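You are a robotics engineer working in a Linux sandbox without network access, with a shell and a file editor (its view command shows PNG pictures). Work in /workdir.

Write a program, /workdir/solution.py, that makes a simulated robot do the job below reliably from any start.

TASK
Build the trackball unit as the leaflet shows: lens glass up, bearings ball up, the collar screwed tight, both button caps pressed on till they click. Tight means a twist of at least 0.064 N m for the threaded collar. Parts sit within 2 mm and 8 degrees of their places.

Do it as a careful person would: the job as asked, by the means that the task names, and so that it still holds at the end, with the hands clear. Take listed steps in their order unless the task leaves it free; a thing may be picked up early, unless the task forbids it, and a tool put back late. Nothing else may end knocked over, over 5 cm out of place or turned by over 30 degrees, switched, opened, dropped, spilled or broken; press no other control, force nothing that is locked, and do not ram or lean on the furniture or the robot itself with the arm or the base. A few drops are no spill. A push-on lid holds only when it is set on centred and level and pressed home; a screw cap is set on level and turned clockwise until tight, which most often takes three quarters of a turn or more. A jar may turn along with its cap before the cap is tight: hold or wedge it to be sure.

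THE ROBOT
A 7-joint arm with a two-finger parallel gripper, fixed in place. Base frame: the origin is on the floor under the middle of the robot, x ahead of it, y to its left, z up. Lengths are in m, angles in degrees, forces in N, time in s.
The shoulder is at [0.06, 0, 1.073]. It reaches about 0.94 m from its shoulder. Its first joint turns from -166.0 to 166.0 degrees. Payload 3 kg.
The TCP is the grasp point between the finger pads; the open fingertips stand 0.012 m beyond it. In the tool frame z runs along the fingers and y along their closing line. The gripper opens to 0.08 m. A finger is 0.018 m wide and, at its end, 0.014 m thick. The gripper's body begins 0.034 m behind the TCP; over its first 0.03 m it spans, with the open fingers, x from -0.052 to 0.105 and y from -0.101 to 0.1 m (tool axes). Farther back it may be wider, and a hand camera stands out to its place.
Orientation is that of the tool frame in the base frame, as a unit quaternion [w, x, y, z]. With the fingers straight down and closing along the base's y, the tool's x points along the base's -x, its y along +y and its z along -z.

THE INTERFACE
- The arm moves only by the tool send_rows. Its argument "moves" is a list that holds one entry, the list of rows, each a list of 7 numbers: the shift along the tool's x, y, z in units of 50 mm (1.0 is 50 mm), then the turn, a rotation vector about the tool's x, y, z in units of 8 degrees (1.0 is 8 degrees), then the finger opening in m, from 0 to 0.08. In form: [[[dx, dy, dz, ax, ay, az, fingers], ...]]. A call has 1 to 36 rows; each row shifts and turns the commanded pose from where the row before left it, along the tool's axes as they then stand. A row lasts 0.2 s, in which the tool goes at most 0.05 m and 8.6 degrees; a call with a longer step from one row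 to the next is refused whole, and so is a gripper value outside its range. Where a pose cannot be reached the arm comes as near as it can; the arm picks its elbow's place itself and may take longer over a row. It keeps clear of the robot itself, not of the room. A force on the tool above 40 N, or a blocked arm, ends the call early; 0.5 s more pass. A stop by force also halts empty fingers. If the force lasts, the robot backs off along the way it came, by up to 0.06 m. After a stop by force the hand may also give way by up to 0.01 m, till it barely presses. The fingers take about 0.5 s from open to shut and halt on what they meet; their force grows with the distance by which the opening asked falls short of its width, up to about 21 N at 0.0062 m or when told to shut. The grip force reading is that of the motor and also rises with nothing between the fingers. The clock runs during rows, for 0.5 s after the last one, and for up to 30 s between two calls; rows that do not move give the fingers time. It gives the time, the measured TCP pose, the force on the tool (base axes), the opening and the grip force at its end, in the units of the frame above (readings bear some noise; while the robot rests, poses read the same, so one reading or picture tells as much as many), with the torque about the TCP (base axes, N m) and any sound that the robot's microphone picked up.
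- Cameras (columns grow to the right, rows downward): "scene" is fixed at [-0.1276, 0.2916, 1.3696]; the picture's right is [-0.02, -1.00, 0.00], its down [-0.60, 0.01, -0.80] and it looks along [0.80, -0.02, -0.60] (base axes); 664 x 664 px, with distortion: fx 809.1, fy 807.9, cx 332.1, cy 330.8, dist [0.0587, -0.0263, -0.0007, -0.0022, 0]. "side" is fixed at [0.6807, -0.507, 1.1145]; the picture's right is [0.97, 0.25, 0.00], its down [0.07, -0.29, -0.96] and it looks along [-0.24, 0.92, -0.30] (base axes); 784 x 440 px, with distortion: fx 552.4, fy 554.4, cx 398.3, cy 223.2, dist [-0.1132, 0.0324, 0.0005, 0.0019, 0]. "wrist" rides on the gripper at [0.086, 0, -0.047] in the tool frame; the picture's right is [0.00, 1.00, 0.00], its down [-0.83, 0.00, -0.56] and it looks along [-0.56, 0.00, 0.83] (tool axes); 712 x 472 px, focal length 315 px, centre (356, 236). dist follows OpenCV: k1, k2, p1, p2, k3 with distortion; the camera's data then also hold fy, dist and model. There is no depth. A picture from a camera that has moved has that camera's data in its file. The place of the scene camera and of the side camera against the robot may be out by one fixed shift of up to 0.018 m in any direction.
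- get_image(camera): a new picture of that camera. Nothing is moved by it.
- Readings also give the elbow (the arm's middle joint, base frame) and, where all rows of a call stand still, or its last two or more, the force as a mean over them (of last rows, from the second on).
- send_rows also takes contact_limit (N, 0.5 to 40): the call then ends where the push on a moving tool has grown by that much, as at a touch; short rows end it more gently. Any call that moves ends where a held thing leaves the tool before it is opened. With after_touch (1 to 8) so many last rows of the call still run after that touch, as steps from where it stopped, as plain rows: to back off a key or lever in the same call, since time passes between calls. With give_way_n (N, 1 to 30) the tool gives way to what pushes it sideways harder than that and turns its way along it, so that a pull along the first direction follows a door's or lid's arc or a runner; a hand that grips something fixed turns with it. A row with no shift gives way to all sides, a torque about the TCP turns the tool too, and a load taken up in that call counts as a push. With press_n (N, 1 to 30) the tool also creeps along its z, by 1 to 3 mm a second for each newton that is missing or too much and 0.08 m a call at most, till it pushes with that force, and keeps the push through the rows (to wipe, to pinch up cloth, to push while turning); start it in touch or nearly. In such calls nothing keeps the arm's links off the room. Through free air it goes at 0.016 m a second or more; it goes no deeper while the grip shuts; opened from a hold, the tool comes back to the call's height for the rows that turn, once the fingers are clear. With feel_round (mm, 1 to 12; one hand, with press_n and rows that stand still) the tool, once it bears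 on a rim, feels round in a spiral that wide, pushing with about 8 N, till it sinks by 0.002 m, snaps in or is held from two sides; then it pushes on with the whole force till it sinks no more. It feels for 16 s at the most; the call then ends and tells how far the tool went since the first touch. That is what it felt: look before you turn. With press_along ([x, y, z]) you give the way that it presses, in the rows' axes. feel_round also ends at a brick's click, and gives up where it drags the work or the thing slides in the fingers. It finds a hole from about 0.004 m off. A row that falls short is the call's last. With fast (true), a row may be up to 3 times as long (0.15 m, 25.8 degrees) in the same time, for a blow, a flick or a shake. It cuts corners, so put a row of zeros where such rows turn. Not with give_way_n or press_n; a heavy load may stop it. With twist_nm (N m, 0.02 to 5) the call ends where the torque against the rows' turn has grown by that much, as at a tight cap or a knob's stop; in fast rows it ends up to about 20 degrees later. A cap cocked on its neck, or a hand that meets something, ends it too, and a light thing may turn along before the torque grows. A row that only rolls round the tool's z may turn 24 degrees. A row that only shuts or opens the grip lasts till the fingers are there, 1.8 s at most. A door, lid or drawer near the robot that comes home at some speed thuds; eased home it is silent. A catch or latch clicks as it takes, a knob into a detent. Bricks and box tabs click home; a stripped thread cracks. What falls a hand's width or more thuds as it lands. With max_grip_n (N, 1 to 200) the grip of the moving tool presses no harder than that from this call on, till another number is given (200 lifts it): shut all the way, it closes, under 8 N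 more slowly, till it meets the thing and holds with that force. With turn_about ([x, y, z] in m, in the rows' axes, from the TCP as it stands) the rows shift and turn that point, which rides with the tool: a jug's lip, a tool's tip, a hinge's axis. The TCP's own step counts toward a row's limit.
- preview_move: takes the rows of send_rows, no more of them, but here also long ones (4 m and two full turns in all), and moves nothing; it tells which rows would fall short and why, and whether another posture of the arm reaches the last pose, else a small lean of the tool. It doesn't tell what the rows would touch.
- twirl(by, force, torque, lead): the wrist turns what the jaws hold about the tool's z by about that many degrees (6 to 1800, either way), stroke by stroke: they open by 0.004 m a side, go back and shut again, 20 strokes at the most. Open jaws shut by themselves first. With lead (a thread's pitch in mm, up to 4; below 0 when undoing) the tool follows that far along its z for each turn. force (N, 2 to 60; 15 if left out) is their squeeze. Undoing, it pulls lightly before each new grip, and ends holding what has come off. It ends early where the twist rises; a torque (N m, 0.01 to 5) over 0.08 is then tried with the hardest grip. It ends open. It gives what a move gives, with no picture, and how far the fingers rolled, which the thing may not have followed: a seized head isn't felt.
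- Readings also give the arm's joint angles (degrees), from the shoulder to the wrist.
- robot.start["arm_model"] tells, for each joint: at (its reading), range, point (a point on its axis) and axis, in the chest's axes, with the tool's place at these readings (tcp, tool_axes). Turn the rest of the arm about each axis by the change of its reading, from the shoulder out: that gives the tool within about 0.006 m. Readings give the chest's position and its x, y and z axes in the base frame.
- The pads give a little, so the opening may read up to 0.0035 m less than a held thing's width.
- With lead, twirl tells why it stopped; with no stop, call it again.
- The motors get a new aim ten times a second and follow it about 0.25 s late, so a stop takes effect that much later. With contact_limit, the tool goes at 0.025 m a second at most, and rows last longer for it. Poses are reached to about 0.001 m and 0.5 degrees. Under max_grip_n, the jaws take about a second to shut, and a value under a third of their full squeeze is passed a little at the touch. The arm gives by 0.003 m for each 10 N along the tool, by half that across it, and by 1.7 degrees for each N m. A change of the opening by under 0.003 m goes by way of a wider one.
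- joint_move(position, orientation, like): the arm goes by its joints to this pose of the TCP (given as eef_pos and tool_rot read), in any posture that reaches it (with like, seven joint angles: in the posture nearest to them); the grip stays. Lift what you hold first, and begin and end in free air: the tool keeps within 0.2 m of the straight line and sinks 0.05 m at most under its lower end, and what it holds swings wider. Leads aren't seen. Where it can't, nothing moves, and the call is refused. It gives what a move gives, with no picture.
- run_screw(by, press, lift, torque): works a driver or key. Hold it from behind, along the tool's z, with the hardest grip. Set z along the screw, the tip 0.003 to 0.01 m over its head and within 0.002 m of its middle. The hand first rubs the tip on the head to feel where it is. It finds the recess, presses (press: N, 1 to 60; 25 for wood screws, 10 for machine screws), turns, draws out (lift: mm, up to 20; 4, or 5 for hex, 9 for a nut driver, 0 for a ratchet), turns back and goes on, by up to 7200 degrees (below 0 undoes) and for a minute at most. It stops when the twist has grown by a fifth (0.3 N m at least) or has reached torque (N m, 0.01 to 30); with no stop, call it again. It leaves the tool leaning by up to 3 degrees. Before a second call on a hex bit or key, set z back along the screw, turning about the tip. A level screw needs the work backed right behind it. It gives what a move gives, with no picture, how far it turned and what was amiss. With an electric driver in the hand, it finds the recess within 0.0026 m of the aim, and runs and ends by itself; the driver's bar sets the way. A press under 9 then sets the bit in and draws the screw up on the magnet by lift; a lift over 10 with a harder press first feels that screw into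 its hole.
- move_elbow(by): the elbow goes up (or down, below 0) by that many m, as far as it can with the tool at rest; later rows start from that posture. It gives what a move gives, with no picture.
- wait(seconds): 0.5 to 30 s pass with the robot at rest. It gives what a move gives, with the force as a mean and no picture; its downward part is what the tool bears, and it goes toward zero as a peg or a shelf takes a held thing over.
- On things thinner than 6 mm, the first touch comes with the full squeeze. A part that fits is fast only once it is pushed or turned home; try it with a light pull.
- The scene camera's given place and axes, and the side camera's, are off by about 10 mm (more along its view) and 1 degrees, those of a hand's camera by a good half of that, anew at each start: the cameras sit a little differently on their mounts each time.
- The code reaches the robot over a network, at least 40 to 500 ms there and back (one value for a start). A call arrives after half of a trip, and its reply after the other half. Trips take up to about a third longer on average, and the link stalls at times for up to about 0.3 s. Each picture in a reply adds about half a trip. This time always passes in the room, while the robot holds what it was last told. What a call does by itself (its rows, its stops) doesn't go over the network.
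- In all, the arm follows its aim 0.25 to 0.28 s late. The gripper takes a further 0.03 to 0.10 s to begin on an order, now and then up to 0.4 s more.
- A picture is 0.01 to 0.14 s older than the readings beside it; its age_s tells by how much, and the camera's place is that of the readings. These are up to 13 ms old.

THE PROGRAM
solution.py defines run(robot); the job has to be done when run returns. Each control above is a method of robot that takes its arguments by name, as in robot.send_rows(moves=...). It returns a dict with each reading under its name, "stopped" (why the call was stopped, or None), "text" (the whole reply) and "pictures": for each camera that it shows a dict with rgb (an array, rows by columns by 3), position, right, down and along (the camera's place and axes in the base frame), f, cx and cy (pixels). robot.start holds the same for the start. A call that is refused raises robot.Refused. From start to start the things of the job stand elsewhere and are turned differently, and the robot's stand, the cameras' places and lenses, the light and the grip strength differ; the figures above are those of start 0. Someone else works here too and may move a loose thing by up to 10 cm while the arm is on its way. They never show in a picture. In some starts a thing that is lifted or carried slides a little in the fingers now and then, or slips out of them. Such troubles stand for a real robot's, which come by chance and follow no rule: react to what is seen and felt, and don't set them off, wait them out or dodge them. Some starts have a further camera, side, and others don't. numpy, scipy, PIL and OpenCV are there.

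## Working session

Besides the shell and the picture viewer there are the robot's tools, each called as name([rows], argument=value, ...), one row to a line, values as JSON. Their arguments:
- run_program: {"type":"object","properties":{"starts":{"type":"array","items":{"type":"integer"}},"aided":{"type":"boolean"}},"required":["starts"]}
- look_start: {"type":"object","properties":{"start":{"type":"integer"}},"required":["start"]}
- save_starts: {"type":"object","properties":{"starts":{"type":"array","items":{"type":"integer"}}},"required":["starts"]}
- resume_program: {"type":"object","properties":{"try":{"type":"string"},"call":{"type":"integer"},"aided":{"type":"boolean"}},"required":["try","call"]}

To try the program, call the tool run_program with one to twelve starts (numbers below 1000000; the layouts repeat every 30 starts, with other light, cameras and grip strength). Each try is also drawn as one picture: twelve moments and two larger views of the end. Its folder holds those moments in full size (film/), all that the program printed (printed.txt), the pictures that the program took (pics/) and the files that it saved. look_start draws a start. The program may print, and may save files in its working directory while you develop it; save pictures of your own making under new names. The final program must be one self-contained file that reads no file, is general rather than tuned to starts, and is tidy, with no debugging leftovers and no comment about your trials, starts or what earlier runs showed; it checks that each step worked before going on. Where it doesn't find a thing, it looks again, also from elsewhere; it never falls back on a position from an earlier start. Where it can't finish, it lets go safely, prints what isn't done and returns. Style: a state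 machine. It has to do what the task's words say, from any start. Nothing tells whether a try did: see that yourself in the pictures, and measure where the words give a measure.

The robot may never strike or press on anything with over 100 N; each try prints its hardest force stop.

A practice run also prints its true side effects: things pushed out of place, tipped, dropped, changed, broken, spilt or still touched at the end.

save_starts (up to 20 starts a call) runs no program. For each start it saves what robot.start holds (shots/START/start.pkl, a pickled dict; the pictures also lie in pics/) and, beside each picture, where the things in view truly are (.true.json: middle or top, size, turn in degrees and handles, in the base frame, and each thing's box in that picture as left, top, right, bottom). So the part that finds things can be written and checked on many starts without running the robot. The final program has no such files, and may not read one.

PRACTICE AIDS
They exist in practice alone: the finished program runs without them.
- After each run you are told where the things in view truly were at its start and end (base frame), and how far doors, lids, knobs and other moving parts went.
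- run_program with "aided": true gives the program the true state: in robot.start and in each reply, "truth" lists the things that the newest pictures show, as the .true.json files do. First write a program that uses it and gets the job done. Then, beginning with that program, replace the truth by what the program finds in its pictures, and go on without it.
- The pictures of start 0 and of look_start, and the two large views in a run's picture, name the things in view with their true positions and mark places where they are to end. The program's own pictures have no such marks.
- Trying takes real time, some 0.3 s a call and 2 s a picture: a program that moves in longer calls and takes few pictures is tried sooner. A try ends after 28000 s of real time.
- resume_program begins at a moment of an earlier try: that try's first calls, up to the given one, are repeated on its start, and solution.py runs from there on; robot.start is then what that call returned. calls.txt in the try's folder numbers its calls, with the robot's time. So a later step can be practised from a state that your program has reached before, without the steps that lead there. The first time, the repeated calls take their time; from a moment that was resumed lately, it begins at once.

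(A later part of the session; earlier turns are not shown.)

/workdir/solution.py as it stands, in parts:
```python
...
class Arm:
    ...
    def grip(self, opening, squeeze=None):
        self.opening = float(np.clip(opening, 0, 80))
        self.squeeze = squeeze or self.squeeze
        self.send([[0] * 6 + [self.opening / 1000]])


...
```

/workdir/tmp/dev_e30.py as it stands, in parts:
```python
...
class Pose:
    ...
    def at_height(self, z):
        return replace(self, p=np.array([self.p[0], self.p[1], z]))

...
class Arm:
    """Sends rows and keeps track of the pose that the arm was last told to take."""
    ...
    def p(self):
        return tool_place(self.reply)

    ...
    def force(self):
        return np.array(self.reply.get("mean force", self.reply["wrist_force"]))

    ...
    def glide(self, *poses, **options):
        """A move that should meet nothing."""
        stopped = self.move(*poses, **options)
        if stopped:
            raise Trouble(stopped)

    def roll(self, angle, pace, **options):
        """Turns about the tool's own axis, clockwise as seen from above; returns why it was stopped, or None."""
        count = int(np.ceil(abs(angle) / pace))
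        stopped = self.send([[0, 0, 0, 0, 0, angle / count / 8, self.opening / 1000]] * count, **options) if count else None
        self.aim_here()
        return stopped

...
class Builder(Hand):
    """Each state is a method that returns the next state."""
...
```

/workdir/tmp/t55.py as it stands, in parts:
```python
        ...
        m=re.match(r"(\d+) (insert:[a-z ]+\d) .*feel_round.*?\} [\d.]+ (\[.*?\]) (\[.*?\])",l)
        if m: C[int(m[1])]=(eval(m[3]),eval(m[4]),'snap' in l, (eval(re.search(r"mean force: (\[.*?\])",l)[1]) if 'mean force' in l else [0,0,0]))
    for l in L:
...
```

```bash
cd /workdir && cat tmp/t53.py | head -20; python3 tmp/t53.py 043_start149; grep -E "collar7|ball6" runs/043_start149/dev.log | grep -v -E "refit" | cut -c1-170 | sed 's/np.float64//g'
```

```text
# t53.py RUN: true tilt of the bearings at each picture, when it changes
exec(open('/workdir/tmp/dev.py').read())
for a in sys.argv[1:]:
    d=glob.glob(f'/workdir/runs/{a}*')[0]
    L=pickle.load(open(d+'/log.pkl','rb'))['pics']; prev=None; print(d[14:]); pc=0
    for l in L:
        T=l['truth'] or []; F=[t for t in T if t['name']=='weighted foot']
        if not F: continue
        c=np.array(F[0]['centre'])*1000; R=rot_z(F[0]['yaw']); row={}; ball=None
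        for t in T:
            p=(np.array(t['centre'])*1000-c)@R
            if 'bearing unit' in t['name'] and flat(p)<25 and p[2]+c[2]<786: row[int(wrap(bearing_of(p),0)//60)]=t['tilt']
            if 'red' in t['name']: ball=(t['centre'][2],t['tilt'],t['yaw'])
        if len(row)==3:
            r=[row[k] for k in sorted(row)]
            if r!=prev: print('  ',pc,'->',l['call'],l['tag'],r,ball)
            prev=r; pc=l['call']
043_start149
   0 -> 200 release:bearing5 [0, 0, 0] (0.757, 0, -148.0)
   230 -> 238 release:ball6 [1, 1, 2] (0.802, 2, 106.0)
   251 -> 297 release:collar7 [8, 7, 10] (0.801, 3, 108.0)
200 find_part:ball6 >> t=393.7 real=450 cpu=48
204 find_part:ball6 target [((0.7731198689985086), (0.0))]
204 pick:ball6 >> t=403.8 real=459 cpu=48
211 pick:ball6  take [-10.46, 0.01, 18.86] [28.73, -0.03] 72.72 s 0.58 w 32.60
213 pick:ball6  load 0.46 False [-0.39, 0.02, -0.55] 149.93
213 pick:ball6  check_load [-10.84, 0.03, 18.31] [28.71, -0.02] 72.72 s 0.46 w 32.60
217 find_part:ball6 >> t=434.0 real=485 cpu=51
221 find_part:ball6 target [((0.7749799123008299), (0.0))]
221 pick:ball6 >> t=441.7 real=492 cpu=52
228 pick:ball6  take [-0.78, -0.03, 21.56] [-0.05, 0.1] -135.67 s 0.68 w 32.80
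228 insert:ball6 >> t=458.1 real=503 cpu=52
230 insert:ball6  load 0.65 False [0.37, 0.0, -0.24] 179.85
230 insert:ball6  check_load [-0.41, -0.03, 21.32] [-0.11, 0.1] -135.65 s 0.65 w 32.80
233 insert:ball6    down -0.17 [0.03, 0.16, 0.49]
234 insert:ball6    down 1.03 [-0.2, 0.24, 0.16]
235 insert:ball6 peck True [-0.49, -0.37, 2.43] [0.09, 0.23, 0.39]
235 release:ball6 >> t=470.2 real=514 cpu=53
238 release:ball6 foot [-0.14, -0.02, 0.0] 0.03 0.94
238 release:ball6 seen [-0.63, 0.02, 0.22] 0.15 0.13 0.79
238 next_step:ball6 >> t=473.4 real=517 cpu=53
238 find_part:collar7 >> t=473.4 real=517 cpu=53
242 find_part:collar7 target [((0.6231243860634916), (0.0))]
242 pick:collar7 >> t=482.0 real=523 cpu=55
248 pick:collar7  take [0.57, -0.05, 34.2] [-0.05, 0.1] -129.46 s 0.63 w 53.10
248 insert:collar7 >> t=495.8 real=532 cpu=55
251 insert:collar7  load 0.60 False [-1.07, 0.02, -0.29] 179.52
251 insert:collar7  check_load [-0.51, -0.03, 33.91] [0.47, 0.1] -129.47 s 0.60 w 53.10
255 insert:collar7    down -0.69 [-0.12, 0.37, 0.78]
256 insert:collar7    down 0.91 [-0.24, -0.1, 0.74]
257 insert:collar7    down 3.21 [0.08, 0.01, 0.98]
258 insert:collar7    down 4.61 [-0.26, 0.1, 0.84]
260 insert:collar7 peck True [0.51, -0.22, 18.92] [0.34, 0.37, -0.4]
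260 tighten:collar7 >> t=518.0 real=556 cpu=56
267 tighten:collar7 stroke 294.00 -0.77 -1.00 53.60 None
273 tighten:collar7 stroke 294.00 -0.62 -0.80 53.30 None
279 tighten:collar7 stroke 294.00 -0.88 -1.80 53.50 None
285 tighten:collar7 stroke 294.00 108.46 -0.70 53.00 stopped in row 18: the torque grew by the amount asked; the commanded pose is now the measured one
294 tighten:collar7 twists [0.0, 0.11, 0.12, 0.13, 0.07, 0.09, 0.1, 0.13, 0.14, 0.28]
294 release:collar7 >> t=584.4 real=653 cpu=56
297 release:collar7 foot [-0.32, -0.11, 0.0] -0.35 0.89
297 release:collar7 seen [-0.04, -0.36, -0.0] 0.74 -0.07 0.73
297 next_step:collar7 >> t=588.2 real=658 cpu=56
```

```bash
cd /workdir && grep -E "(insert|tighten|release):collar7" runs/043_start149/calls.log | cut -c1-250 | sed 's/:collar7//; s/mean force: //'
```

```text
249 insert 20 {} 500.6 [427.9, 433.5, 859.1] [0.3, 0.5, -1.3] [0.0, 0.01, 0.01] 0.0531 12.2 j [15, -10, 35] ['[-0.15, 0.14, -0.87]']
250 insert 10 {'contact_limit': 6} 503.3 [428.4, 433.5, 819.6] [-0.6, 0.8, -1.1] [-0.02, 0.01, 0.0] 0.0531 12.9 j [13, -12, 31] ['[0.12, -0.24, -0.89]']
252 insert 3 {} 505.2 [427.3, 433.0, 817.5] [0.2, 0.1, -0.2] [-0.01, -0.03, 0.02] 0.0531 12.6 j [13, -12, 31] ['[-0.23, 0.06, -0.75]']
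253 insert 4 {} 506.7 [426.9, 433.1, 813.3] [-0.4, 0.1, -0.5] [0.0, 0.01, 0.0] 0.0531 12.5 j [13, -12, 31] ['[-0.03, -0.4, -0.63]']
254 insert 4 {} 508.2 [427.1, 432.9, 814.2] [-0.1, 0.0, -0.9] [0.03, 0.05, 0.01] 0.0531 12.1 j [13, -12, 31] ['[-0.1, -0.1, -0.73]']
255 insert 4 {} 509.7 [427.2, 433.0, 814.3] [-0.6, 0.8, -0.7] [-0.02, 0.0, 0.0] 0.0531 12.7 j [13, -12, 31] ['[-0.19, 0.33, -0.78]']
256 insert 4 {} 511.2 [427.3, 433.1, 812.7] [-0.3, 0.1, -0.6] [0.0, 0.02, -0.04] 0.0531 12.8 j [13, -12, 31] ['[0.23, 0.1, -0.74]']
257 insert 4 {} 512.7 [427.2, 433.1, 810.4] [1.1, -0.4, -0.3] [0.0, 0.01, 0.0] 0.0531 12.5 j [13, -12, 31] ['[-0.07, -0.06, -0.98]']
258 insert 4 {} 514.2 [427.2, 433.2, 809.0] [-0.5, 0.1, 0.3] [-0.01, 0.01, -0.01] 0.0531 13.0 j [13, -12, 30] ['[0.1, 0.25, -0.84]']
259 insert 4 {} 515.7 [427.2, 433.0, 807.4] [0.1, 0.0, 0.3] [0.0, 0.02, 0.02] 0.0531 12.8 j [12, -12, 30] ['[0.0, 0.06, -0.83]']
260 insert 7 {'contact_limit': 4} 518.0 [427.1, 432.7, 794.7] [-0.5, 0.0, 0.4] [0.05, 0.06, 0.0] 0.0529 12.4 j [12, -13, 29] ["stopped in row 7: the force on the tool changed by as much as was asked; the commanded pose now lies on the row's l
261 tighten 1 {} 519.1 [427.1, 432.7, 794.7] [-0.4, -0.1, 0.6] [0.03, 0.02, 0.05] 0.0638 0.0 j [12, -13, 29] ['[0.27, 0.02, -0.03]']
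262 tighten 9 {} 521.6 [426.8, 433.6, 795.0] [-0.1, 0.1, 0.3] [-0.02, -0.06, 0.01] 0.0638 0.0 j [46, -50, 41] []
263 tighten 3 {} 522.9 [428.2, 433.3, 794.7] [1.2, -0.5, 0.6] [-0.02, 0.02, -0.02] 0.0638 0.0 j [46, -51, 40] ['[-0.04, 0.02, 0.27]']
264 tighten 4 {} 524.4 [428.3, 433.2, 791.2] [-0.3, 0.9, -0.9] [-0.02, -0.03, 0.0] 0.0638 0.1 j [46, -51, 39] ['[0.07, -0.05, 0.41]']
265 tighten 4 {} 525.9 [427.6, 433.5, 791.1] [0.0, 0.3, 0.1] [-0.03, 0.01, 0.0] 0.0638 0.1 j [46, -51, 39] ['[-0.19, -0.17, -0.07]']
266 tighten 1 {} 527.5 [427.8, 433.3, 791.2] [-0.1, -0.6, 2.2] [-0.02, 0.0, -0.02] 0.0536 12.0 j [46, -51, 39] ['[0.18, -0.26, 1.25]']
267 tighten 25 {'press_n': 3, 'twist_nm': 0.07} 533.2 [427.3, 433.3, 790.1] [-1.3, 0.5, 3.0] [-0.04, 0.04, 0.04] 0.0536 12.9 j [-7, 8, 27] []
268 tighten 1 {} 534.3 [427.4, 433.1, 788.9] [-0.2, -0.5, -0.5] [0.02, -0.03, 0.0] 0.0639 0.0 j [-7, 8, 27] ['[0.1, 0.21, 0.79]']
269 tighten 14 {} 537.8 [427.2, 432.7, 788.4] [0.1, 0.5, -0.8] [0.05, 0.05, -0.01] 0.0639 0.0 j [46, -52, 40] []
270 tighten 3 {} 539.1 [428.8, 433.7, 795.3] [-0.4, -0.6, 0.2] [0.01, -0.02, -0.02] 0.0639 0.0 j [47, -51, 40] ['[-0.18, -0.23, 0.03]']
271 tighten 4 {} 540.6 [427.9, 433.6, 791.9] [-0.6, 0.2, -0.1] [-0.01, 0.02, 0.02] 0.0639 0.1 j [46, -51, 40] ['[-0.09, 0.17, 0.12]']
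272 tighten 1 {} 542.1 [428.0, 433.6, 792.0] [0.0, 0.2, 0.8] [0.02, -0.03, -0.02] 0.0533 12.3 j [46, -51, 40] ['[-0.04, 0.03, -0.07]']
273 tighten 25 {'press_n': 3, 'twist_nm': 0.07} 547.8 [427.2, 433.7, 790.3] [-3.6, -0.3, 3.0] [-0.01, 0.0, -0.03] 0.0533 12.0 j [-6, 7, 27] []
274 tighten 1 {} 549.6 [427.2, 433.7, 790.3] [0.1, -0.3, -0.5] [-0.04, 0.0, -0.01] 0.0647 0.2 j [-6, 7, 27] ['[-0.33, 0.0, 0.14]']
275 tighten 14 {} 553.0 [427.7, 433.9, 790.5] [-0.4, 0.0, 0.3] [-0.01, -0.01, -0.01] 0.0647 0.0 j [47, -52, 40] []
276 tighten 3 {} 554.4 [427.8, 433.4, 794.2] [-0.2, 0.1, -1.2] [-0.02, -0.01, 0.0] 0.0647 0.0 j [47, -52, 40] ['[-0.1, -0.05, 0.03]']
277 tighten 4 {} 555.9 [427.8, 433.5, 790.4] [-0.7, -0.1, -0.2] [0.01, 0.0, -0.03] 0.0647 0.1 j [46, -52, 40] ['[0.03, -0.12, 0.05]']
278 tighten 1 {} 557.4 [427.8, 433.5, 790.5] [-0.4, 0.8, 0.0] [-0.01, 0.03, 0.01] 0.0536 11.8 j [46, -52, 40] ['[-0.11, 0.12, 0.01]']
279 tighten 25 {'press_n': 3, 'twist_nm': 0.07} 563.0 [427.5, 433.5, 789.3] [-0.3, -0.1, 3.1] [-0.02, 0.03, -0.02] 0.0535 12.2 j [-6, 7, 27] []
280 tighten 1 {} 564.1 [427.5, 433.2, 788.0] [0.5, 0.3, 0.6] [0.01, -0.02, -0.01] 0.0642 0.0 j [-6, 7, 27] ['[-0.02, -0.04, 0.26]']
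281 tighten 14 {} 567.8 [427.8, 433.1, 788.1] [0.4, 0.5, 0.1] [-0.01, 0.01, -0.01] 0.0642 0.1 j [46, -52, 40] []
282 tighten 3 {} 569.1 [427.8, 433.2, 795.6] [0.1, 0.4, 0.2] [0.0, 0.02, 0.01] 0.0642 0.0 j [47, -52, 40] ['[-0.14, -0.26, 0.37]']
283 tighten 4 {} 570.6 [427.4, 433.6, 791.0] [-0.1, 0.2, 1.0] [-0.01, 0.01, 0.02] 0.0642 0.0 j [46, -52, 40] ['[-0.36, -0.08, 0.0]']
284 tighten 1 {} 571.9 [427.7, 433.4, 791.1] [1.3, -0.3, 1.4] [0.0, 0.0, -0.01] 0.053 12.4 j [46, -52, 40] ['[0.32, -0.33, 0.27]']
285 tighten 25 {'press_n': 3, 'twist_nm': 0.07} 576.2 [427.3, 432.9, 790.4] [0.0, -1.4, 0.8] [0.05, 0.04, 0.1] 0.053 12.3 j [15, -17, 28] ['stopped in row 18: the torque grew by the amount asked; the commanded pose is now the measured one']
286 tighten 1 {'press_n': 6} 577.1 [427.3, 432.9, 790.4] [-1.5, -1.7, 4.9] [-0.07, 0.02, 0.11] 0.053 12.3 j [15, -17, 28] []
287 tighten 1 {'press_n': 6} 578.0 [427.3, 432.9, 790.3] [-1.5, -2.2, 7.5] [-0.04, 0.05, 0.12] 0.053 12.8 j [15, -17, 28] []
288 tighten 1 {'press_n': 6} 578.9 [427.3, 432.9, 790.3] [0.5, -2.0, 4.5] [-0.01, 0.01, 0.13] 0.053 12.5 j [14, -16, 28] []
289 tighten 1 {'press_n': 6} 579.8 [427.3, 432.9, 790.3] [-0.8, -2.1, 6.3] [-0.01, -0.01, 0.07] 0.053 12.5 j [14, -16, 28] []
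290 tighten 1 {'press_n': 6} 580.8 [427.3, 433.0, 790.4] [0.0, -2.0, 4.0] [-0.04, 0.08, 0.09] 0.053 12.4 j [14, -16, 28] []
291 tighten 1 {'press_n': 6} 581.6 [427.3, 433.0, 790.3] [-1.8, -2.2, 5.6] [-0.02, 0.06, 0.1] 0.053 12.5 j [14, -16, 28] []
292 tighten 1 {'press_n': 6} 582.6 [427.3, 433.0, 790.3] [-2.1, -2.6, 6.4] [-0.04, 0.05, 0.13] 0.053 12.5 j [13, -16, 28] []
293 tighten 1 {'press_n': 6} 583.5 [427.3, 433.0, 790.3] [-2.3, -1.3, 5.6] [-0.03, 0.01, 0.14] 0.053 12.3 j [13, -15, 28] []
294 tighten 1 {'press_n': 6} 584.4 [427.4, 433.1, 790.3] [-1.5, -1.6, 6.8] [-0.04, 0.0, 0.28] 0.053 13.0 j [13, -15, 28] []
295 release 1 {} 585.9 [427.4, 433.0, 790.3] [-0.2, -0.2, -0.9] [0.02, -0.04, 0.0] 0.0629 0.0 j [13, -15, 28] ['[-0.07, -0.02, 0.01]']
296 release 8 {} 588.2 [427.8, 433.0, 829.8] [-0.5, -0.2, 0.1] [-0.01, 0.01, -0.01] 0.0629 0.0 j [15, -12, 32] ['[0.02, 0.15, -0.14]']
```

```bash
cd /workdir && ls -t tmp/x*.py | head -3; cat $(ls -t tmp/x*.py | head -1); tail -30 runs/040*/dev.log | cut -c1-220
```

```text
tmp/x2.py
tmp/x1.py
tmp/x5.py

def _tilts(self):
    T = self.robot.get_image(camera='wrist')['truth']
    return [t['tilt'] for t in T if 'bearing unit' in t['name']], [(t['centre'][:2], t['yaw']) for t in T if 'foot' in t['name'] or 'collar' in t['name']]
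def _tw(self, room):
    arm = self.arm; print(_tilts(self), room)
    for k in range(30):
        arm.send([[0, 0, 0, 0, 0, 1.2 / 8, 0]], press_n=6)
        print(k, arm.twist, arm.force, arm.p.round(1), round(arm.measured().yaw, 1), arm.reply.get('heard'), arm.reply['stopped'], _tilts(self) if k % 3 == 2 else '')
    raise KeyboardInterrupt
Builder.twists_tight = _tw
308 tighten:collar7 >> t=571.9 real=0 cpu=0
316 tighten:collar7 stroke 294.00 -0.94 -0.76 53.60 None
325 tighten:collar7 stroke 294.00 -0.68 -1.76 53.40 None
332 tighten:collar7 stroke 294.00 -0.78 -1.56 53.40 None
340 tighten:collar7 stroke 294.00 109.95 -1.66 53.20 stopped in row 17: the torque grew by the amount asked; the commanded pose is now the measured one
381 tighten:collar7 END real=131
```

```bash
cd /workdir && cat > tmp/x6.py <<'E'

_send = Arm.send
def _tilts(self):
    T = self.robot.get_image(camera='wrist')['truth']
    return [t['tilt'] for t in T if 'bearing unit' in t['name']], [(t['name'][:4], t['centre'], t['yaw'], t['tilt']) for t in T if t['name'] in ('red ball', 'threaded collar', 'bearing carrier')]
def send(self, rows, **o):
    r = _send(self, rows, **o)
    print(self.robot.n, len(rows), list(o), self.p.round(1).tolist(), self.force.round(1).tolist(), *_tilts(self), file=open('exp.log', 'a'))
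    return r
Arm.send = send
def _stop(self): raise KeyboardInterrupt
Builder.release = _stop
E
EXP=tmp/x6.py python3 mk.py 043_start149 260
```

```text
1687642
```

resume_program(try="runs/043_start149", call=260, aided=true)

```text
start 149: the program ran to its end; ended at 608 s after 74 calls; force stops 0; side effects: tb collar is still touched; picture: runs/044_start149/film.png
truly, at the start (base frame, m): weighted foot middle [0.428, 0.433, 0.757], turned 137.0 degrees; blue sensor board middle [0.374, 0.702, 0.755], turned -28.0 degrees; bearing carrier middle [0.628, 0.27, 0.747], turned -40.0 degrees; lens barrel middle [0.51, 0.558, 0.747], turned -97.0 degrees; ball bearing unit middle [0.498, 0.496, 0.748], turned 12.0 degrees; ball bearing unit middle [0.477, 0.539, 0.748], turned 147.0 degrees; ball bearing unit middle [0.397, 0.653, 0.752], turned 90.0 degrees; red ball middle [0.434, 0.769, 0.757], turned -148.0 degrees; threaded collar middle [0.597, 0.392, 0.766], turned -117.0 degrees; button cap middle [0.681, 0.335, 0.746], turned -94.0 degrees; button cap middle [0.761, 0.264, 0.746], turned 30.0 degrees
truly, at the end (base frame, m): weighted foot middle [0.428, 0.433, 0.757], turned 137.0 degrees; blue sensor board middle [0.428, 0.433, 0.766], turned 137.0 degrees; bearing carrier middle [0.428, 0.433, 0.772], turned 137.0 degrees; lens barrel middle [0.428, 0.434, 0.775], turned -114.0 degrees; ball bearing unit middle [0.419, 0.424, 0.782], turned -9.0 degrees; ball bearing unit middle [0.442, 0.43, 0.782], turned 125.0 degrees; ball bearing unit middle [0.424, 0.446, 0.782], turned 104.0 degrees; red ball middle [0.428, 0.434, 0.801], turned 109.0 degrees; threaded collar middle [0.428, 0.433, 0.782], turned -121.0 degrees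; button cap middle [0.681, 0.335, 0.746], turned -94.0 degrees; button cap middle [0.761, 0.264, 0.746], turned 30.0 degrees; small parts tray middle [0.38, 0.654, 0.746], turned -48.0 degrees; leaflet middle [0.692, 0.675, 0.873], turned -44.0 degrees
Traceback (most recent call last):
  File "solution.py", line 2239, in run
    try: b.run(getattr(b, first))
         ~~~~~^^^^^^^^^^^^^^^^^^^
  File "solution.py", line 1740, in run
    state = state()
  File "solution.py", line 2225, in g
    try: return f()
                ~^^
  File "solution.py", line 2258, in _stop
    def _stop(self): raise KeyboardInterrupt
                     ^^^^^^^^^^^^^^^^^^^^^^^
KeyboardInterrupt
```

```bash
cd /workdir && cut -c1-230 runs/044_start149/exp.log | sed "s/'thre'/C/; s/'red '/B/; s/'bear'/K/"
```

```text
261 1 [] [427.3, 432.6, 794.8] [-0.2, -0.0, -0.3] [0, 1, 1] [(K, [0.428, 0.433, 0.772], 135.0, 0), (B, [0.428, 0.433, 0.802], 105.0, 2), (C, [0.428, 0.433, 0.787], -121.0, 0)]
263 9 [] [426.7, 433.5, 794.7] [-0.8, -0.6, -0.3] [0, 1, 1] [(K, [0.428, 0.433, 0.772], 135.0, 0), (B, [0.428, 0.433, 0.802], 105.0, 2), (C, [0.428, 0.433, 0.787], -121.0, 0)]
265 3 [] [428.4, 433.1, 794.9] [-0.2, -0.0, 0.1] [0, 1, 1] [(K, [0.428, 0.433, 0.772], 135.0, 0), (B, [0.428, 0.433, 0.802], 105.0, 2), (C, [0.428, 0.433, 0.787], -121.0, 0)]
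267 4 [] [427.5, 433.1, 791.5] [0.3, -0.1, 0.2] [0, 1, 1] [(K, [0.428, 0.433, 0.772], 135.0, 0), (B, [0.428, 0.433, 0.802], 105.0, 2), (C, [0.428, 0.433, 0.787], -121.0, 0)]
269 1 [] [427.6, 433.2, 791.4] [0.0, 0.2, 0.4] [0, 1, 1] [(K, [0.428, 0.433, 0.772], 135.0, 0), (B, [0.428, 0.433, 0.802], 105.0, 2), (C, [0.428, 0.433, 0.787], -121.0, 0)]
271 25 ['press_n', 'twist_nm'] [427.7, 433.4, 790.2] [-0.8, 0.6, 2.9] [0, 1, 1] [(K, [0.428, 0.433, 0.772], 135.0, 0), (B, [0.428, 0.433, 0.802], 105.0, 2), (C, [0.428, 0.433, 0.785], -55.0, 0)]
273 1 [] [427.8, 433.2, 789.2] [-0.1, 0.3, 0.7] [1, 7, 6] [(K, [0.428, 0.433, 0.772], 137.0, 0), (B, [0.429, 0.434, 0.801], 109.0, 5), (C, [0.428, 0.433, 0.785], -55.0, 0)]
275 14 [] [428.4, 433.1, 789.7] [0.2, 0.4, 0.4] [1, 7, 6] [(K, [0.428, 0.433, 0.772], 137.0, 0), (B, [0.429, 0.434, 0.801], 109.0, 5), (C, [0.428, 0.433, 0.785], -55.0, 0)]
277 3 [] [427.6, 433.7, 794.6] [-0.2, -0.1, 0.4] [1, 7, 6] [(K, [0.428, 0.433, 0.772], 137.0, 0), (B, [0.429, 0.434, 0.801], 109.0, 5), (C, [0.428, 0.433, 0.785], -55.0, 0)]
279 4 [] [427.1, 433.7, 790.8] [0.2, -0.3, -0.3] [1, 7, 6] [(K, [0.428, 0.433, 0.772], 137.0, 0), (B, [0.429, 0.434, 0.801], 109.0, 5), (C, [0.428, 0.433, 0.785], -55.0, 0)]
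281 4 [] [427.8, 433.3, 790.5] [0.1, -0.1, -0.2] [1, 7, 6] [(K, [0.428, 0.433, 0.772], 137.0, 0), (B, [0.429, 0.434, 0.801], 109.0, 5), (C, [0.428, 0.433, 0.785], -55.0, 0)]
283 1 [] [427.8, 433.4, 790.6] [-0.5, 0.2, 0.0] [1, 7, 6] [(K, [0.428, 0.433, 0.772], 137.0, 0), (B, [0.429, 0.434, 0.801], 109.0, 5), (C, [0.428, 0.433, 0.785], -55.0, 0)]
285 25 ['press_n', 'twist_nm'] [427.5, 433.3, 789.2] [-1.2, 0.6, 2.1] [0, 7, 6] [(K, [0.428, 0.433, 0.772], 137.0, 0), (B, [0.429, 0.434, 0.801], 109.0, 4), (C, [0.428, 0.433, 0.784], 10.0, 0)]
287 1 [] [427.6, 433.0, 788.0] [-0.6, 0.2, 1.0] [0, 7, 6] [(K, [0.428, 0.433, 0.772], 137.0, 0), (B, [0.429, 0.434, 0.801], 109.0, 4), (C, [0.428, 0.433, 0.784], 11.0, 0)]
289 14 [] [427.5, 433.4, 788.7] [0.7, 0.6, 1.1] [0, 7, 6] [(K, [0.428, 0.433, 0.772], 137.0, 0), (B, [0.429, 0.434, 0.801], 109.0, 4), (C, [0.428, 0.433, 0.784], 11.0, 0)]
291 3 [] [427.5, 433.1, 794.1] [0.1, -0.2, 0.2] [0, 7, 6] [(K, [0.428, 0.433, 0.772], 137.0, 0), (B, [0.429, 0.434, 0.801], 109.0, 4), (C, [0.428, 0.433, 0.784], 11.0, 0)]
293 4 [] [427.9, 434.2, 790.0] [0.1, 0.0, 0.1] [0, 7, 6] [(K, [0.428, 0.433, 0.772], 137.0, 0), (B, [0.429, 0.434, 0.801], 109.0, 4), (C, [0.428, 0.433, 0.784], 11.0, 0)]
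295 4 [] [427.8, 433.0, 790.9] [0.1, -0.1, -0.3] [0, 7, 6] [(K, [0.428, 0.433, 0.772], 137.0, 0), (B, [0.429, 0.434, 0.801], 109.0, 4), (C, [0.428, 0.433, 0.784], 11.0, 0)]
297 1 [] [427.7, 433.1, 791.0] [-0.2, -0.4, 0.0] [0, 7, 6] [(K, [0.428, 0.433, 0.772], 137.0, 0), (B, [0.428, 0.434, 0.801], 109.0, 4), (C, [0.428, 0.433, 0.784], 11.0, 0)]
299 25 ['press_n', 'twist_nm'] [427.8, 433.0, 789.5] [-0.2, -1.0, 3.1] [0, 7, 6] [(K, [0.428, 0.433, 0.772], 137.0, 0), (B, [0.428, 0.434, 0.801], 109.0, 4), (C, [0.428, 0.433, 0.783], 76.0, 0)]
301 1 [] [427.8, 433.0, 788.4] [0.1, -0.3, 0.6] [0, 7, 6] [(K, [0.428, 0.433, 0.772], 137.0, 0), (B, [0.428, 0.434, 0.801], 109.0, 4), (C, [0.428, 0.433, 0.783], 76.0, 0)]
303 14 [] [427.9, 433.1, 789.1] [0.4, -0.4, -0.4] [0, 7, 6] [(K, [0.428, 0.433, 0.772], 137.0, 0), (B, [0.428, 0.434, 0.801], 109.0, 4), (C, [0.428, 0.433, 0.783], 76.0, 0)]
305 3 [] [427.8, 433.0, 794.0] [0.1, 0.0, 0.2] [0, 7, 6] [(K, [0.428, 0.433, 0.772], 137.0, 0), (B, [0.428, 0.434, 0.801], 109.0, 4), (C, [0.428, 0.433, 0.783], 76.0, 0)]
307 4 [] [427.3, 433.0, 790.1] [0.2, -0.2, -0.2] [0, 7, 6] [(K, [0.428, 0.433, 0.772], 137.0, 0), (B, [0.428, 0.434, 0.801], 109.0, 4), (C, [0.428, 0.433, 0.783], 76.0, 0)]
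309 4 [] [427.7, 434.3, 791.1] [0.1, 0.2, 0.1] [0, 7, 6] [(K, [0.428, 0.433, 0.772], 137.0, 0), (B, [0.428, 0.434, 0.801], 109.0, 4), (C, [0.428, 0.433, 0.783], 76.0, 0)]
311 4 [] [427.8, 433.2, 790.9] [-0.1, 0.0, 0.4] [0, 7, 6] [(K, [0.428, 0.433, 0.772], 137.0, 0), (B, [0.428, 0.434, 0.801], 109.0, 4), (C, [0.428, 0.433, 0.783], 76.0, 0)]
313 1 [] [427.7, 433.3, 791.0] [-0.1, -0.1, 0.3] [0, 7, 6] [(K, [0.428, 0.433, 0.772], 137.0, 0), (B, [0.428, 0.434, 0.801], 109.0, 4), (C, [0.428, 0.433, 0.783], 76.0, 0)]
315 25 ['press_n', 'twist_nm'] [427.7, 432.8, 790.1] [-0.3, -0.1, 1.7] [0, 7, 6] [(K, [0.428, 0.433, 0.772], 137.0, 0), (B, [0.428, 0.434, 0.801], 109.0, 4), (C, [0.428, 0.433, 0.782], -111.0, 0)]
317 1 ['press_n'] [427.7, 432.8, 790.1] [-1.7, -1.1, 4.6] [0, 7, 6] [(K, [0.428, 0.433, 0.772], 137.0, 0), (B, [0.428, 0.434, 0.801], 109.0, 4), (C, [0.428, 0.433, 0.782], -111.0, 0)]
319 1 ['press_n'] [427.7, 432.8, 790.1] [-1.6, -1.5, 6.8] [0, 7, 6] [(K, [0.428, 0.433, 0.772], 137.0, 0), (B, [0.428, 0.434, 0.801], 109.0, 4), (C, [0.428, 0.433, 0.782], -113.0, 0)]
321 1 ['press_n'] [427.7, 432.8, 790.1] [-0.3, -1.8, 5.5] [0, 7, 6] [(K, [0.428, 0.433, 0.772], 137.0, 0), (B, [0.428, 0.434, 0.801], 109.0, 4), (C, [0.428, 0.433, 0.782], -114.0, 0)]
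323 1 ['press_n'] [427.7, 432.8, 790.1] [-0.8, -2.5, 6.4] [0, 7, 6] [(K, [0.428, 0.433, 0.772], 137.0, 0), (B, [0.428, 0.434, 0.801], 109.0, 4), (C, [0.428, 0.433, 0.782], -115.0, 0)]
325 1 ['press_n'] [427.7, 432.8, 790.1] [-1.1, -0.6, 4.7] [0, 7, 6] [(K, [0.428, 0.433, 0.772], 137.0, 0), (B, [0.428, 0.434, 0.801], 109.0, 4), (C, [0.428, 0.433, 0.782], -116.0, 0)]
327 1 ['press_n'] [427.7, 432.8, 790.1] [-1.8, -1.4, 5.0] [0, 7, 6] [(K, [0.428, 0.433, 0.772], 137.0, 0), (B, [0.428, 0.434, 0.801], 109.0, 4), (C, [0.428, 0.433, 0.782], -118.0, 0)]
329 1 ['press_n'] [427.7, 432.8, 790.1] [-1.5, -1.8, 4.8] [0, 7, 6] [(K, [0.428, 0.433, 0.772], 137.0, 0), (B, [0.428, 0.434, 0.801], 109.0, 4), (C, [0.428, 0.433, 0.782], -119.0, 0)]
331 1 ['press_n'] [427.7, 432.8, 790.1] [-2.4, -1.9, 5.2] [0, 7, 6] [(K, [0.428, 0.433, 0.772], 137.0, 0), (B, [0.428, 0.434, 0.801], 109.0, 4), (C, [0.428, 0.433, 0.782], -120.0, 0)]
333 1 ['press_n'] [427.8, 433.0, 790.0] [-0.3, -0.4, 4.7] [0, 7, 6] [(K, [0.428, 0.433, 0.772], 137.0, 0), (B, [0.428, 0.434, 0.801], 109.0, 4), (C, [0.428, 0.433, 0.782], -121.0, 0)]
```

```bash
cd /workdir && cat > tmp/mkx.py <<'E'
import sys,glob
src='\n'.join(open(f).read() for f in sorted(glob.glob('/workdir/src/[01][05]_*.py')))
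src+='''
def tilts(robot):
    T = robot.get_image(camera='wrist')['truth']
    return [t['tilt'] for t in T if 'bearing unit' in t['name']], [(t['name'][:1], round(t['centre'][2]*1000), t['yaw'], t['tilt']) for t in T if t['name'] in ('red ball', 'threaded collar', 'bearing carrier', 'weighted foot')]
def log(arm, what):
    print(what, arm.p.round(1).tolist(), arm.force.round(1).tolist(), round(arm.width,1), arm.reply['finger_force'], *tilts(arm.robot))
'''+open(sys.argv[1]).read()
open('/workdir/solution.py','w').write(src)
E
cat > tmp/y1.py <<'E'
def run(robot):
    arm = Arm(robot); arm.opening = 0; arm.squeeze = 14
    arm.grip(64); log(arm, 'open')
    print(arm.reply['text'])
E
python3 tmp/mkx.py tmp/y1.py
```

```text
(no output)
```

resume_program(try="runs/043_start149", call=267, aided=true)

```text
start 149: the program ran to its end; ended at 535 s after 2 calls; force stops 0; side effects: none; picture: runs/045_start149/film.png
truly, at the start (base frame, m): weighted foot middle [0.428, 0.433, 0.757], turned 137.0 degrees; blue sensor board middle [0.374, 0.702, 0.755], turned -28.0 degrees; bearing carrier middle [0.628, 0.27, 0.747], turned -40.0 degrees; lens barrel middle [0.51, 0.558, 0.747], turned -97.0 degrees; ball bearing unit middle [0.498, 0.496, 0.748], turned 12.0 degrees; ball bearing unit middle [0.477, 0.539, 0.748], turned 147.0 degrees; ball bearing unit middle [0.397, 0.653, 0.752], turned 90.0 degrees; red ball middle [0.434, 0.769, 0.757], turned -148.0 degrees; threaded collar middle [0.597, 0.392, 0.766], turned -117.0 degrees; button cap middle [0.681, 0.335, 0.746], turned -94.0 degrees; button cap middle [0.761, 0.264, 0.746], turned 30.0 degrees
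truly, at the end (base frame, m): weighted foot middle [0.428, 0.433, 0.757], turned 137.0 degrees; bearing carrier middle [0.428, 0.433, 0.772], turned 137.0 degrees; red ball middle [0.427, 0.433, 0.801], turned 108.0 degrees; threaded collar middle [0.428, 0.433, 0.785], turned -55.0 degrees; button cap middle [0.681, 0.335, 0.746], turned -94.0 degrees; button cap middle [0.761, 0.264, 0.746], turned 30.0 degrees; small parts tray middle [0.38, 0.654, 0.746], turned -48.0 degrees; leaflet middle [0.692, 0.675, 0.873], turned -44.0 degrees
open [427.4, 433.0, 788.9] [0.2, 0.1, 0.5] 63.5 0.1 [] [('w', 757, 137.0, 0), ('b', 772, 137.0, 0), ('r', 801, 108.0, 3), ('t', 785, -55.0, 0)]
time_s: 534.3
eef_pos: [0.4274, 0.433, 0.7889]
tool_rot: [-0.001, 0.431, 0.902, 0.0]
wrist_force: [-0.8, 0.1, -1.0]
mean force: [0.15, 0.08, 0.54]
wrist_torque: [-0.01, -0.01, -0.02]
grip_width: 0.0635
finger_force: 0.1
joint angles: [57.1, 31.2, -6.9, 122.1, 8.0, 27.2, 95.2]
elbow: [0.1961, 0.1904, 1.3001]
joints allow a turn about the tool's z of: [60.0, -350.0]
chest position: [-0.0001, -0.0001, 1.073]
chest axes: [[1.0, 0.0, 0.0], [0.0, 1.0, 0.0], [0.0, 0.0, 1.0]]
```

```bash
cd /workdir && cat > tmp/y1.py <<'E'
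def run(robot):
    arm = Arm(robot); arm.opening = 0; arm.squeeze = 14
    arm.send([[0]*7]*3); log(arm, 'rest')
    for k in range(3):
        arm.send([[0, 0, -0.5/50, 0, 0, 0, 0], [0]*7, [0]*7]); log(arm, 'up')
    arm.grip(64); log(arm, 'open')
    for k in range(8):
        arm.send([[0, 0, 0.7/50, 0, 0, 0, .064], [0]*6+[.064], [0]*6+[.064]]); log(arm, 'down')
E
python3 tmp/mkx.py tmp/y1.py
```

```text
(no output)
```

resume_program(try="runs/043_start149", call=267, aided=true)

```text
start 149: the program ran to its end; ended at 554 s after 26 calls; force stops 0; side effects: tb collar is still touched; picture: runs/046_start149/film.png
truly, at the start (base frame, m): weighted foot middle [0.428, 0.433, 0.757], turned 137.0 degrees; blue sensor board middle [0.374, 0.702, 0.755], turned -28.0 degrees; bearing carrier middle [0.628, 0.27, 0.747], turned -40.0 degrees; lens barrel middle [0.51, 0.558, 0.747], turned -97.0 degrees; ball bearing unit middle [0.498, 0.496, 0.748], turned 12.0 degrees; ball bearing unit middle [0.477, 0.539, 0.748], turned 147.0 degrees; ball bearing unit middle [0.397, 0.653, 0.752], turned 90.0 degrees; red ball middle [0.434, 0.769, 0.757], turned -148.0 degrees; threaded collar middle [0.597, 0.392, 0.766], turned -117.0 degrees; button cap middle [0.681, 0.335, 0.746], turned -94.0 degrees; button cap middle [0.761, 0.264, 0.746], turned 30.0 degrees
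truly, at the end (base frame, m): weighted foot middle [0.423, 0.43, 0.757], turned 138.0 degrees; red ball middle [0.423, 0.43, 0.801], turned 109.0 degrees; threaded collar middle [0.423, 0.43, 0.785], turned -55.0 degrees; button cap middle [0.681, 0.335, 0.746], turned -94.0 degrees; button cap middle [0.761, 0.264, 0.746], turned 30.0 degrees; small parts tray middle [0.38, 0.654, 0.746], turned -48.0 degrees; leaflet middle [0.692, 0.675, 0.873], turned -44.0 degrees
rest [427.4, 433.2, 790.1] [-1.2, 0.6, 2.4] 53.6 12.4 [] [('w', 757, 137.0, 0), ('r', 802, 105.0, 2), ('t', 785, -55.0, 0)]
up [427.4, 433.2, 790.1] [-0.2, 0.7, 0.7] 53.6 12.3 [] [('w', 757, 137.0, 0), ('r', 802, 105.0, 2), ('t', 785, -55.0, 0)]
up [427.4, 433.2, 790.1] [-0.2, 0.2, 0.4] 53.6 12.6 [] [('w', 757, 137.0, 0), ('r', 802, 105.0, 2), ('t', 785, -55.0, 0)]
up [427.4, 433.2, 790.1] [-0.3, 0.2, 0.2] 53.6 12.6 [] [('w', 757, 137.0, 0), ('r', 802, 105.0, 2), ('t', 785, -55.0, 0)]
open [427.1, 433.1, 791.1] [-0.6, -0.7, -0.0] 64.1 0.6 [] [('w', 757, 138.0, 0), ('r', 801, 109.0, 1), ('t', 785, -55.0, 0)]
down [427.3, 433.2, 790.2] [-0.7, -0.6, 0.4] 63.8 0.2 [] [('w', 757, 138.0, 0), ('r', 801, 109.0, 1), ('t', 785, -55.0, 0)]
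down [427.7, 432.9, 789.9] [-2.3, -0.2, 2.6] 64.1 1.4 [] [('w', 757, 138.0, 0), ('r', 801, 109.0, 1), ('t', 785, -55.0, 0)]
down [427.7, 432.8, 789.9] [-1.4, -0.8, 2.8] 64.0 0.6 [] [('w', 757, 138.0, 0), ('r', 801, 109.0, 1), ('t', 785, -55.0, 0)]
down [427.7, 432.9, 789.9] [-1.6, -0.7, 4.4] 64.0 1.2 [] [('w', 757, 138.0, 0), ('r', 801, 109.0, 1), ('t', 785, -55.0, 0)]
down [427.7, 432.9, 789.8] [-2.0, -1.4, 6.8] 64.3 1.0 [] [('w', 757, 138.0, 0), ('r', 801, 109.0, 1), ('t', 785, -55.0, 0)]
down [427.7, 432.9, 789.8] [-2.3, -0.9, 7.0] 64.3 2.2 [] [('w', 757, 138.0, 0), ('r', 801, 109.0, 1), ('t', 785, -55.0, 0)]
down [427.7, 432.5, 785.9] [-0.4, -0.3, 0.2] 64.1 0.7 [] [('w', 757, 138.0, 0), ('r', 801, 109.0, 1), ('t', 785, -55.0, 0)]
down [427.2, 433.3, 785.3] [-2.0, -2.0, 1.6] 64.0 1.6 [] [('w', 757, 138.0, 0), ('r', 801, 109.0, 1), ('t', 785, -55.0, 0)]
```

```bash
cd /workdir && ls runs/046_start149/pics runs/046_start149/film | head -60; python3 - <<'E'
import cv2,glob,numpy as np
F=sorted(glob.glob('/workdir/runs/046_start149/pics/*wrist.png')); print(len(F))
ims=[cv2.imread(F[k])[130:472,130:582] for k in (3,4,9,10,11,12) if k<len(F)]
while len(ims)%3: ims.append(ims[0]*0)
cv2.imwrite('/workdir/tmp/a.png',np.vstack([np.hstack(ims[:3]),np.hstack(ims[3:6])]))
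E
```

```text
runs/046_start149/film:
00_527s.png
01_527s.png
02_527s.png
03_527s.png
04_527s.png
05_527s.png
06_554s.png
07_554s.png
08_554s.png
09_554s.png
10_554s.png
11_554s.png

runs/046_start149/pics:
311_wrist.json
311_wrist.png
313_wrist.json
313_wrist.png
315_wrist.json
315_wrist.png
317_wrist.json
317_wrist.png
319_wrist.json
319_wrist.png
321_wrist.json
321_wrist.png
323_wrist.json
323_wrist.png
325_wrist.json
325_wrist.png
327_wrist.json
327_wrist.png
329_wrist.json
329_wrist.png
331_wrist.json
331_wrist.png
333_wrist.json
333_wrist.png
335_wrist.json
335_wrist.png
13
```

View /workdir/tmp/a.png

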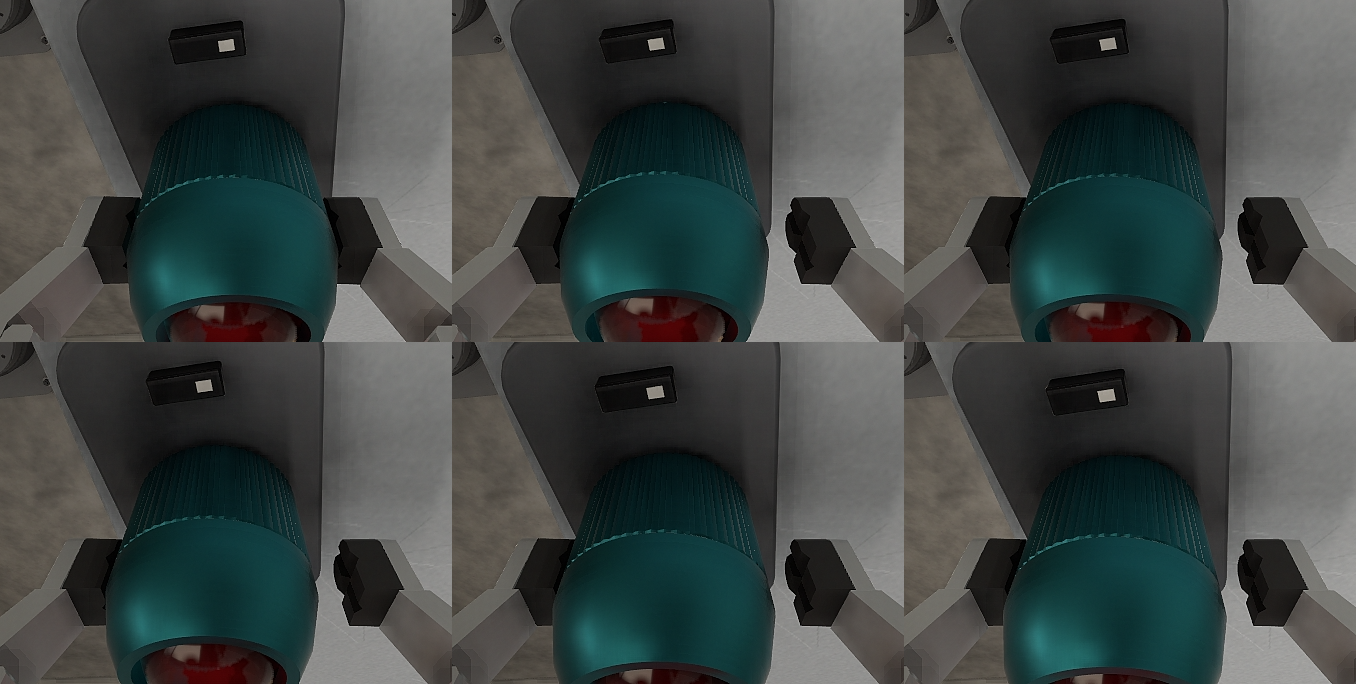

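```bash
cd /workdir && sed -i "s/round(t\['centre'\]\[2\]\*1000)/[round(c*1000) for c in t['centre']]/" tmp/mkx.py && cat > tmp/y1.py <<'E'
def run(robot):
    arm = Arm(robot); arm.opening = 0; arm.squeeze = 14
    for f in (6, 3, 1.5, 1):
        arm.grip(0, f); log(arm, f'squeeze {f}')
    arm.grip(64); log(arm, 'open')
E
python3 tmp/mkx.py tmp/y1.py
```

```text
(no output)
```

resume_program(try="runs/043_start149", call=267, aided=true)

```text
start 149: the program ran to its end; ended at 540 s after 10 calls; force stops 0; side effects: none; picture: runs/047_start149/film.png
truly, at the start (base frame, m): weighted foot middle [0.428, 0.433, 0.757], turned 137.0 degrees; blue sensor board middle [0.374, 0.702, 0.755], turned -28.0 degrees; bearing carrier middle [0.628, 0.27, 0.747], turned -40.0 degrees; lens barrel middle [0.51, 0.558, 0.747], turned -97.0 degrees; ball bearing unit middle [0.498, 0.496, 0.748], turned 12.0 degrees; ball bearing unit middle [0.477, 0.539, 0.748], turned 147.0 degrees; ball bearing unit middle [0.397, 0.653, 0.752], turned 90.0 degrees; red ball middle [0.434, 0.769, 0.757], turned -148.0 degrees; threaded collar middle [0.597, 0.392, 0.766], turned -117.0 degrees; button cap middle [0.681, 0.335, 0.746], turned -94.0 degrees; button cap middle [0.761, 0.264, 0.746], turned 30.0 degrees
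truly, at the end (base frame, m): weighted foot middle [0.428, 0.433, 0.757], turned 137.0 degrees; red ball middle [0.428, 0.433, 0.801], turned 107.0 degrees; threaded collar middle [0.428, 0.433, 0.785], turned -55.0 degrees; button cap middle [0.681, 0.335, 0.746], turned -94.0 degrees; button cap middle [0.761, 0.264, 0.746], turned 30.0 degrees; small parts tray middle [0.38, 0.654, 0.746], turned -48.0 degrees; leaflet middle [0.692, 0.675, 0.873], turned -44.0 degrees
squeeze 6 [427.5, 433.2, 790.1] [-0.8, 0.3, 2.6] 53.6 4.6 [] [('w', [428, 433, 757], 137.0, 0), ('r', [428, 433, 802], 105.0, 2), ('t', [428, 433, 785], -55.0, 0)]
squeeze 3 [427.5, 433.2, 790.1] [-1.0, 0.2, 3.1] 53.7 3.1 [] [('w', [428, 433, 757], 137.0, 0), ('r', [428, 433, 802], 105.0, 2), ('t', [428, 433, 785], -55.0, 0)]
squeeze 1.5 [427.5, 433.2, 790.1] [-0.9, 0.2, 2.5] 53.7 2.9 [] [('w', [428, 433, 757], 137.0, 0), ('r', [428, 433, 802], 105.0, 2), ('t', [428, 433, 785], -55.0, 0)]
squeeze 1 [427.5, 433.2, 790.1] [-0.9, 0.5, 2.7] 53.7 2.6 [] [('w', [428, 433, 757], 137.0, 0), ('r', [428, 433, 802], 105.0, 2), ('t', [428, 433, 785], -55.0, 0)]
open [427.6, 433.1, 788.9] [0.2, 0.1, 0.7] 63.8 0.1 [] [('w', [428, 433, 757], 137.0, 0), ('r', [428, 433, 801], 107.0, 1), ('t', [428, 433, 785], -55.0, 0)]
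```

```bash
cd /workdir && cat > tmp/y1.py <<'E'
def run(robot):
    arm = Arm(robot); arm.opening = 0; arm.squeeze = 200
    for a, b in ((46, 52), (52, 54), (54, 55), (55, 56), (56, 58), (58, 61), (61, 64)):
        arm.send([[0]*6+[w/1000] for w in np.linspace(a, b, 7)[1:]]); log(arm, f'to {b}')
E
python3 tmp/mkx.py tmp/y1.py
```

```text
(no output)
```

resume_program(try="runs/043_start149", call=267, aided=true)

```text
start 149: the program ran to its end; ended at 550 s after 14 calls; force stops 0; side effects: none; picture: runs/048_start149/film.png
truly, at the start (base frame, m): weighted foot middle [0.428, 0.433, 0.757], turned 137.0 degrees; blue sensor board middle [0.374, 0.702, 0.755], turned -28.0 degrees; bearing carrier middle [0.628, 0.27, 0.747], turned -40.0 degrees; lens barrel middle [0.51, 0.558, 0.747], turned -97.0 degrees; ball bearing unit middle [0.498, 0.496, 0.748], turned 12.0 degrees; ball bearing unit middle [0.477, 0.539, 0.748], turned 147.0 degrees; ball bearing unit middle [0.397, 0.653, 0.752], turned 90.0 degrees; red ball middle [0.434, 0.769, 0.757], turned -148.0 degrees; threaded collar middle [0.597, 0.392, 0.766], turned -117.0 degrees; button cap middle [0.681, 0.335, 0.746], turned -94.0 degrees; button cap middle [0.761, 0.264, 0.746], turned 30.0 degrees
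truly, at the end (base frame, m): weighted foot middle [0.428, 0.433, 0.757], turned 137.0 degrees; red ball middle [0.427, 0.432, 0.801], turned 105.0 degrees; threaded collar middle [0.428, 0.433, 0.785], turned -55.0 degrees; button cap middle [0.681, 0.335, 0.746], turned -94.0 degrees; button cap middle [0.761, 0.264, 0.746], turned 30.0 degrees; small parts tray middle [0.38, 0.654, 0.746], turned -48.0 degrees; leaflet middle [0.692, 0.675, 0.873], turned -44.0 degrees
to 52 [427.5, 433.2, 790.1] [-0.9, 0.3, 2.7] 53.6 4.6 [] [('w', [428, 433, 757], 137.0, 0), ('r', [428, 433, 802], 105.0, 2), ('t', [428, 433, 785], -55.0, 0)]
to 54 [427.6, 432.9, 789.6] [-0.4, 0.2, 1.5] 54.2 0.0 [] [('w', [428, 433, 757], 137.0, 0), ('r', [427, 432, 801], 105.0, 10), ('t', [428, 433, 785], -55.0, 0)]
to 55 [427.6, 432.9, 789.6] [0.0, 0.0, -0.1] 54.2 0.0 [] [('w', [428, 433, 757], 137.0, 0), ('r', [427, 432, 801], 105.0, 10), ('t', [428, 433, 785], -55.0, 0)]
to 56 [427.6, 432.9, 789.6] [0.0, -0.1, -0.1] 55.6 0.1 [] [('w', [428, 433, 757], 137.0, 0), ('r', [427, 432, 801], 105.0, 10), ('t', [428, 433, 785], -55.0, 0)]
to 58 [427.6, 432.9, 789.6] [-0.0, 0.0, 0.1] 57.7 0.1 [] [('w', [428, 433, 757], 137.0, 0), ('r', [427, 432, 801], 105.0, 10), ('t', [428, 433, 785], -55.0, 0)]
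to 61 [427.6, 432.9, 789.6] [-0.1, 0.2, 0.1] 60.6 0.0 [] [('w', [428, 433, 757], 137.0, 0), ('r', [427, 432, 801], 105.0, 10), ('t', [428, 433, 785], -55.0, 0)]
to 64 [427.6, 432.9, 789.6] [0.0, -0.0, 0.1] 63.7 0.0 [] [('w', [428, 433, 757], 137.0, 0), ('r', [427, 432, 801], 105.0, 10), ('t', [428, 433, 785], -55.0, 0)]
```

```bash
cd /workdir && cat > tmp/y1.py <<'E'
def run(robot):
    arm = Arm(robot); arm.opening = 0; arm.squeeze = 14
    arm.roll(-20, 10, press_n=3); log(arm, 'back')
    arm.grip(64); log(arm, 'open')
    for k in range(6):
        arm.glide(arm.aim.at_height(791), rest=2); arm.grip(0); log(arm, 'shut')
        arm.roll((-30, 50)[k%2==0], 12, press_n=3); log(arm, 'turned')
        arm.grip(64); log(arm, 'open')
E
python3 tmp/mkx.py tmp/y1.py
```

```text
(no output)
```

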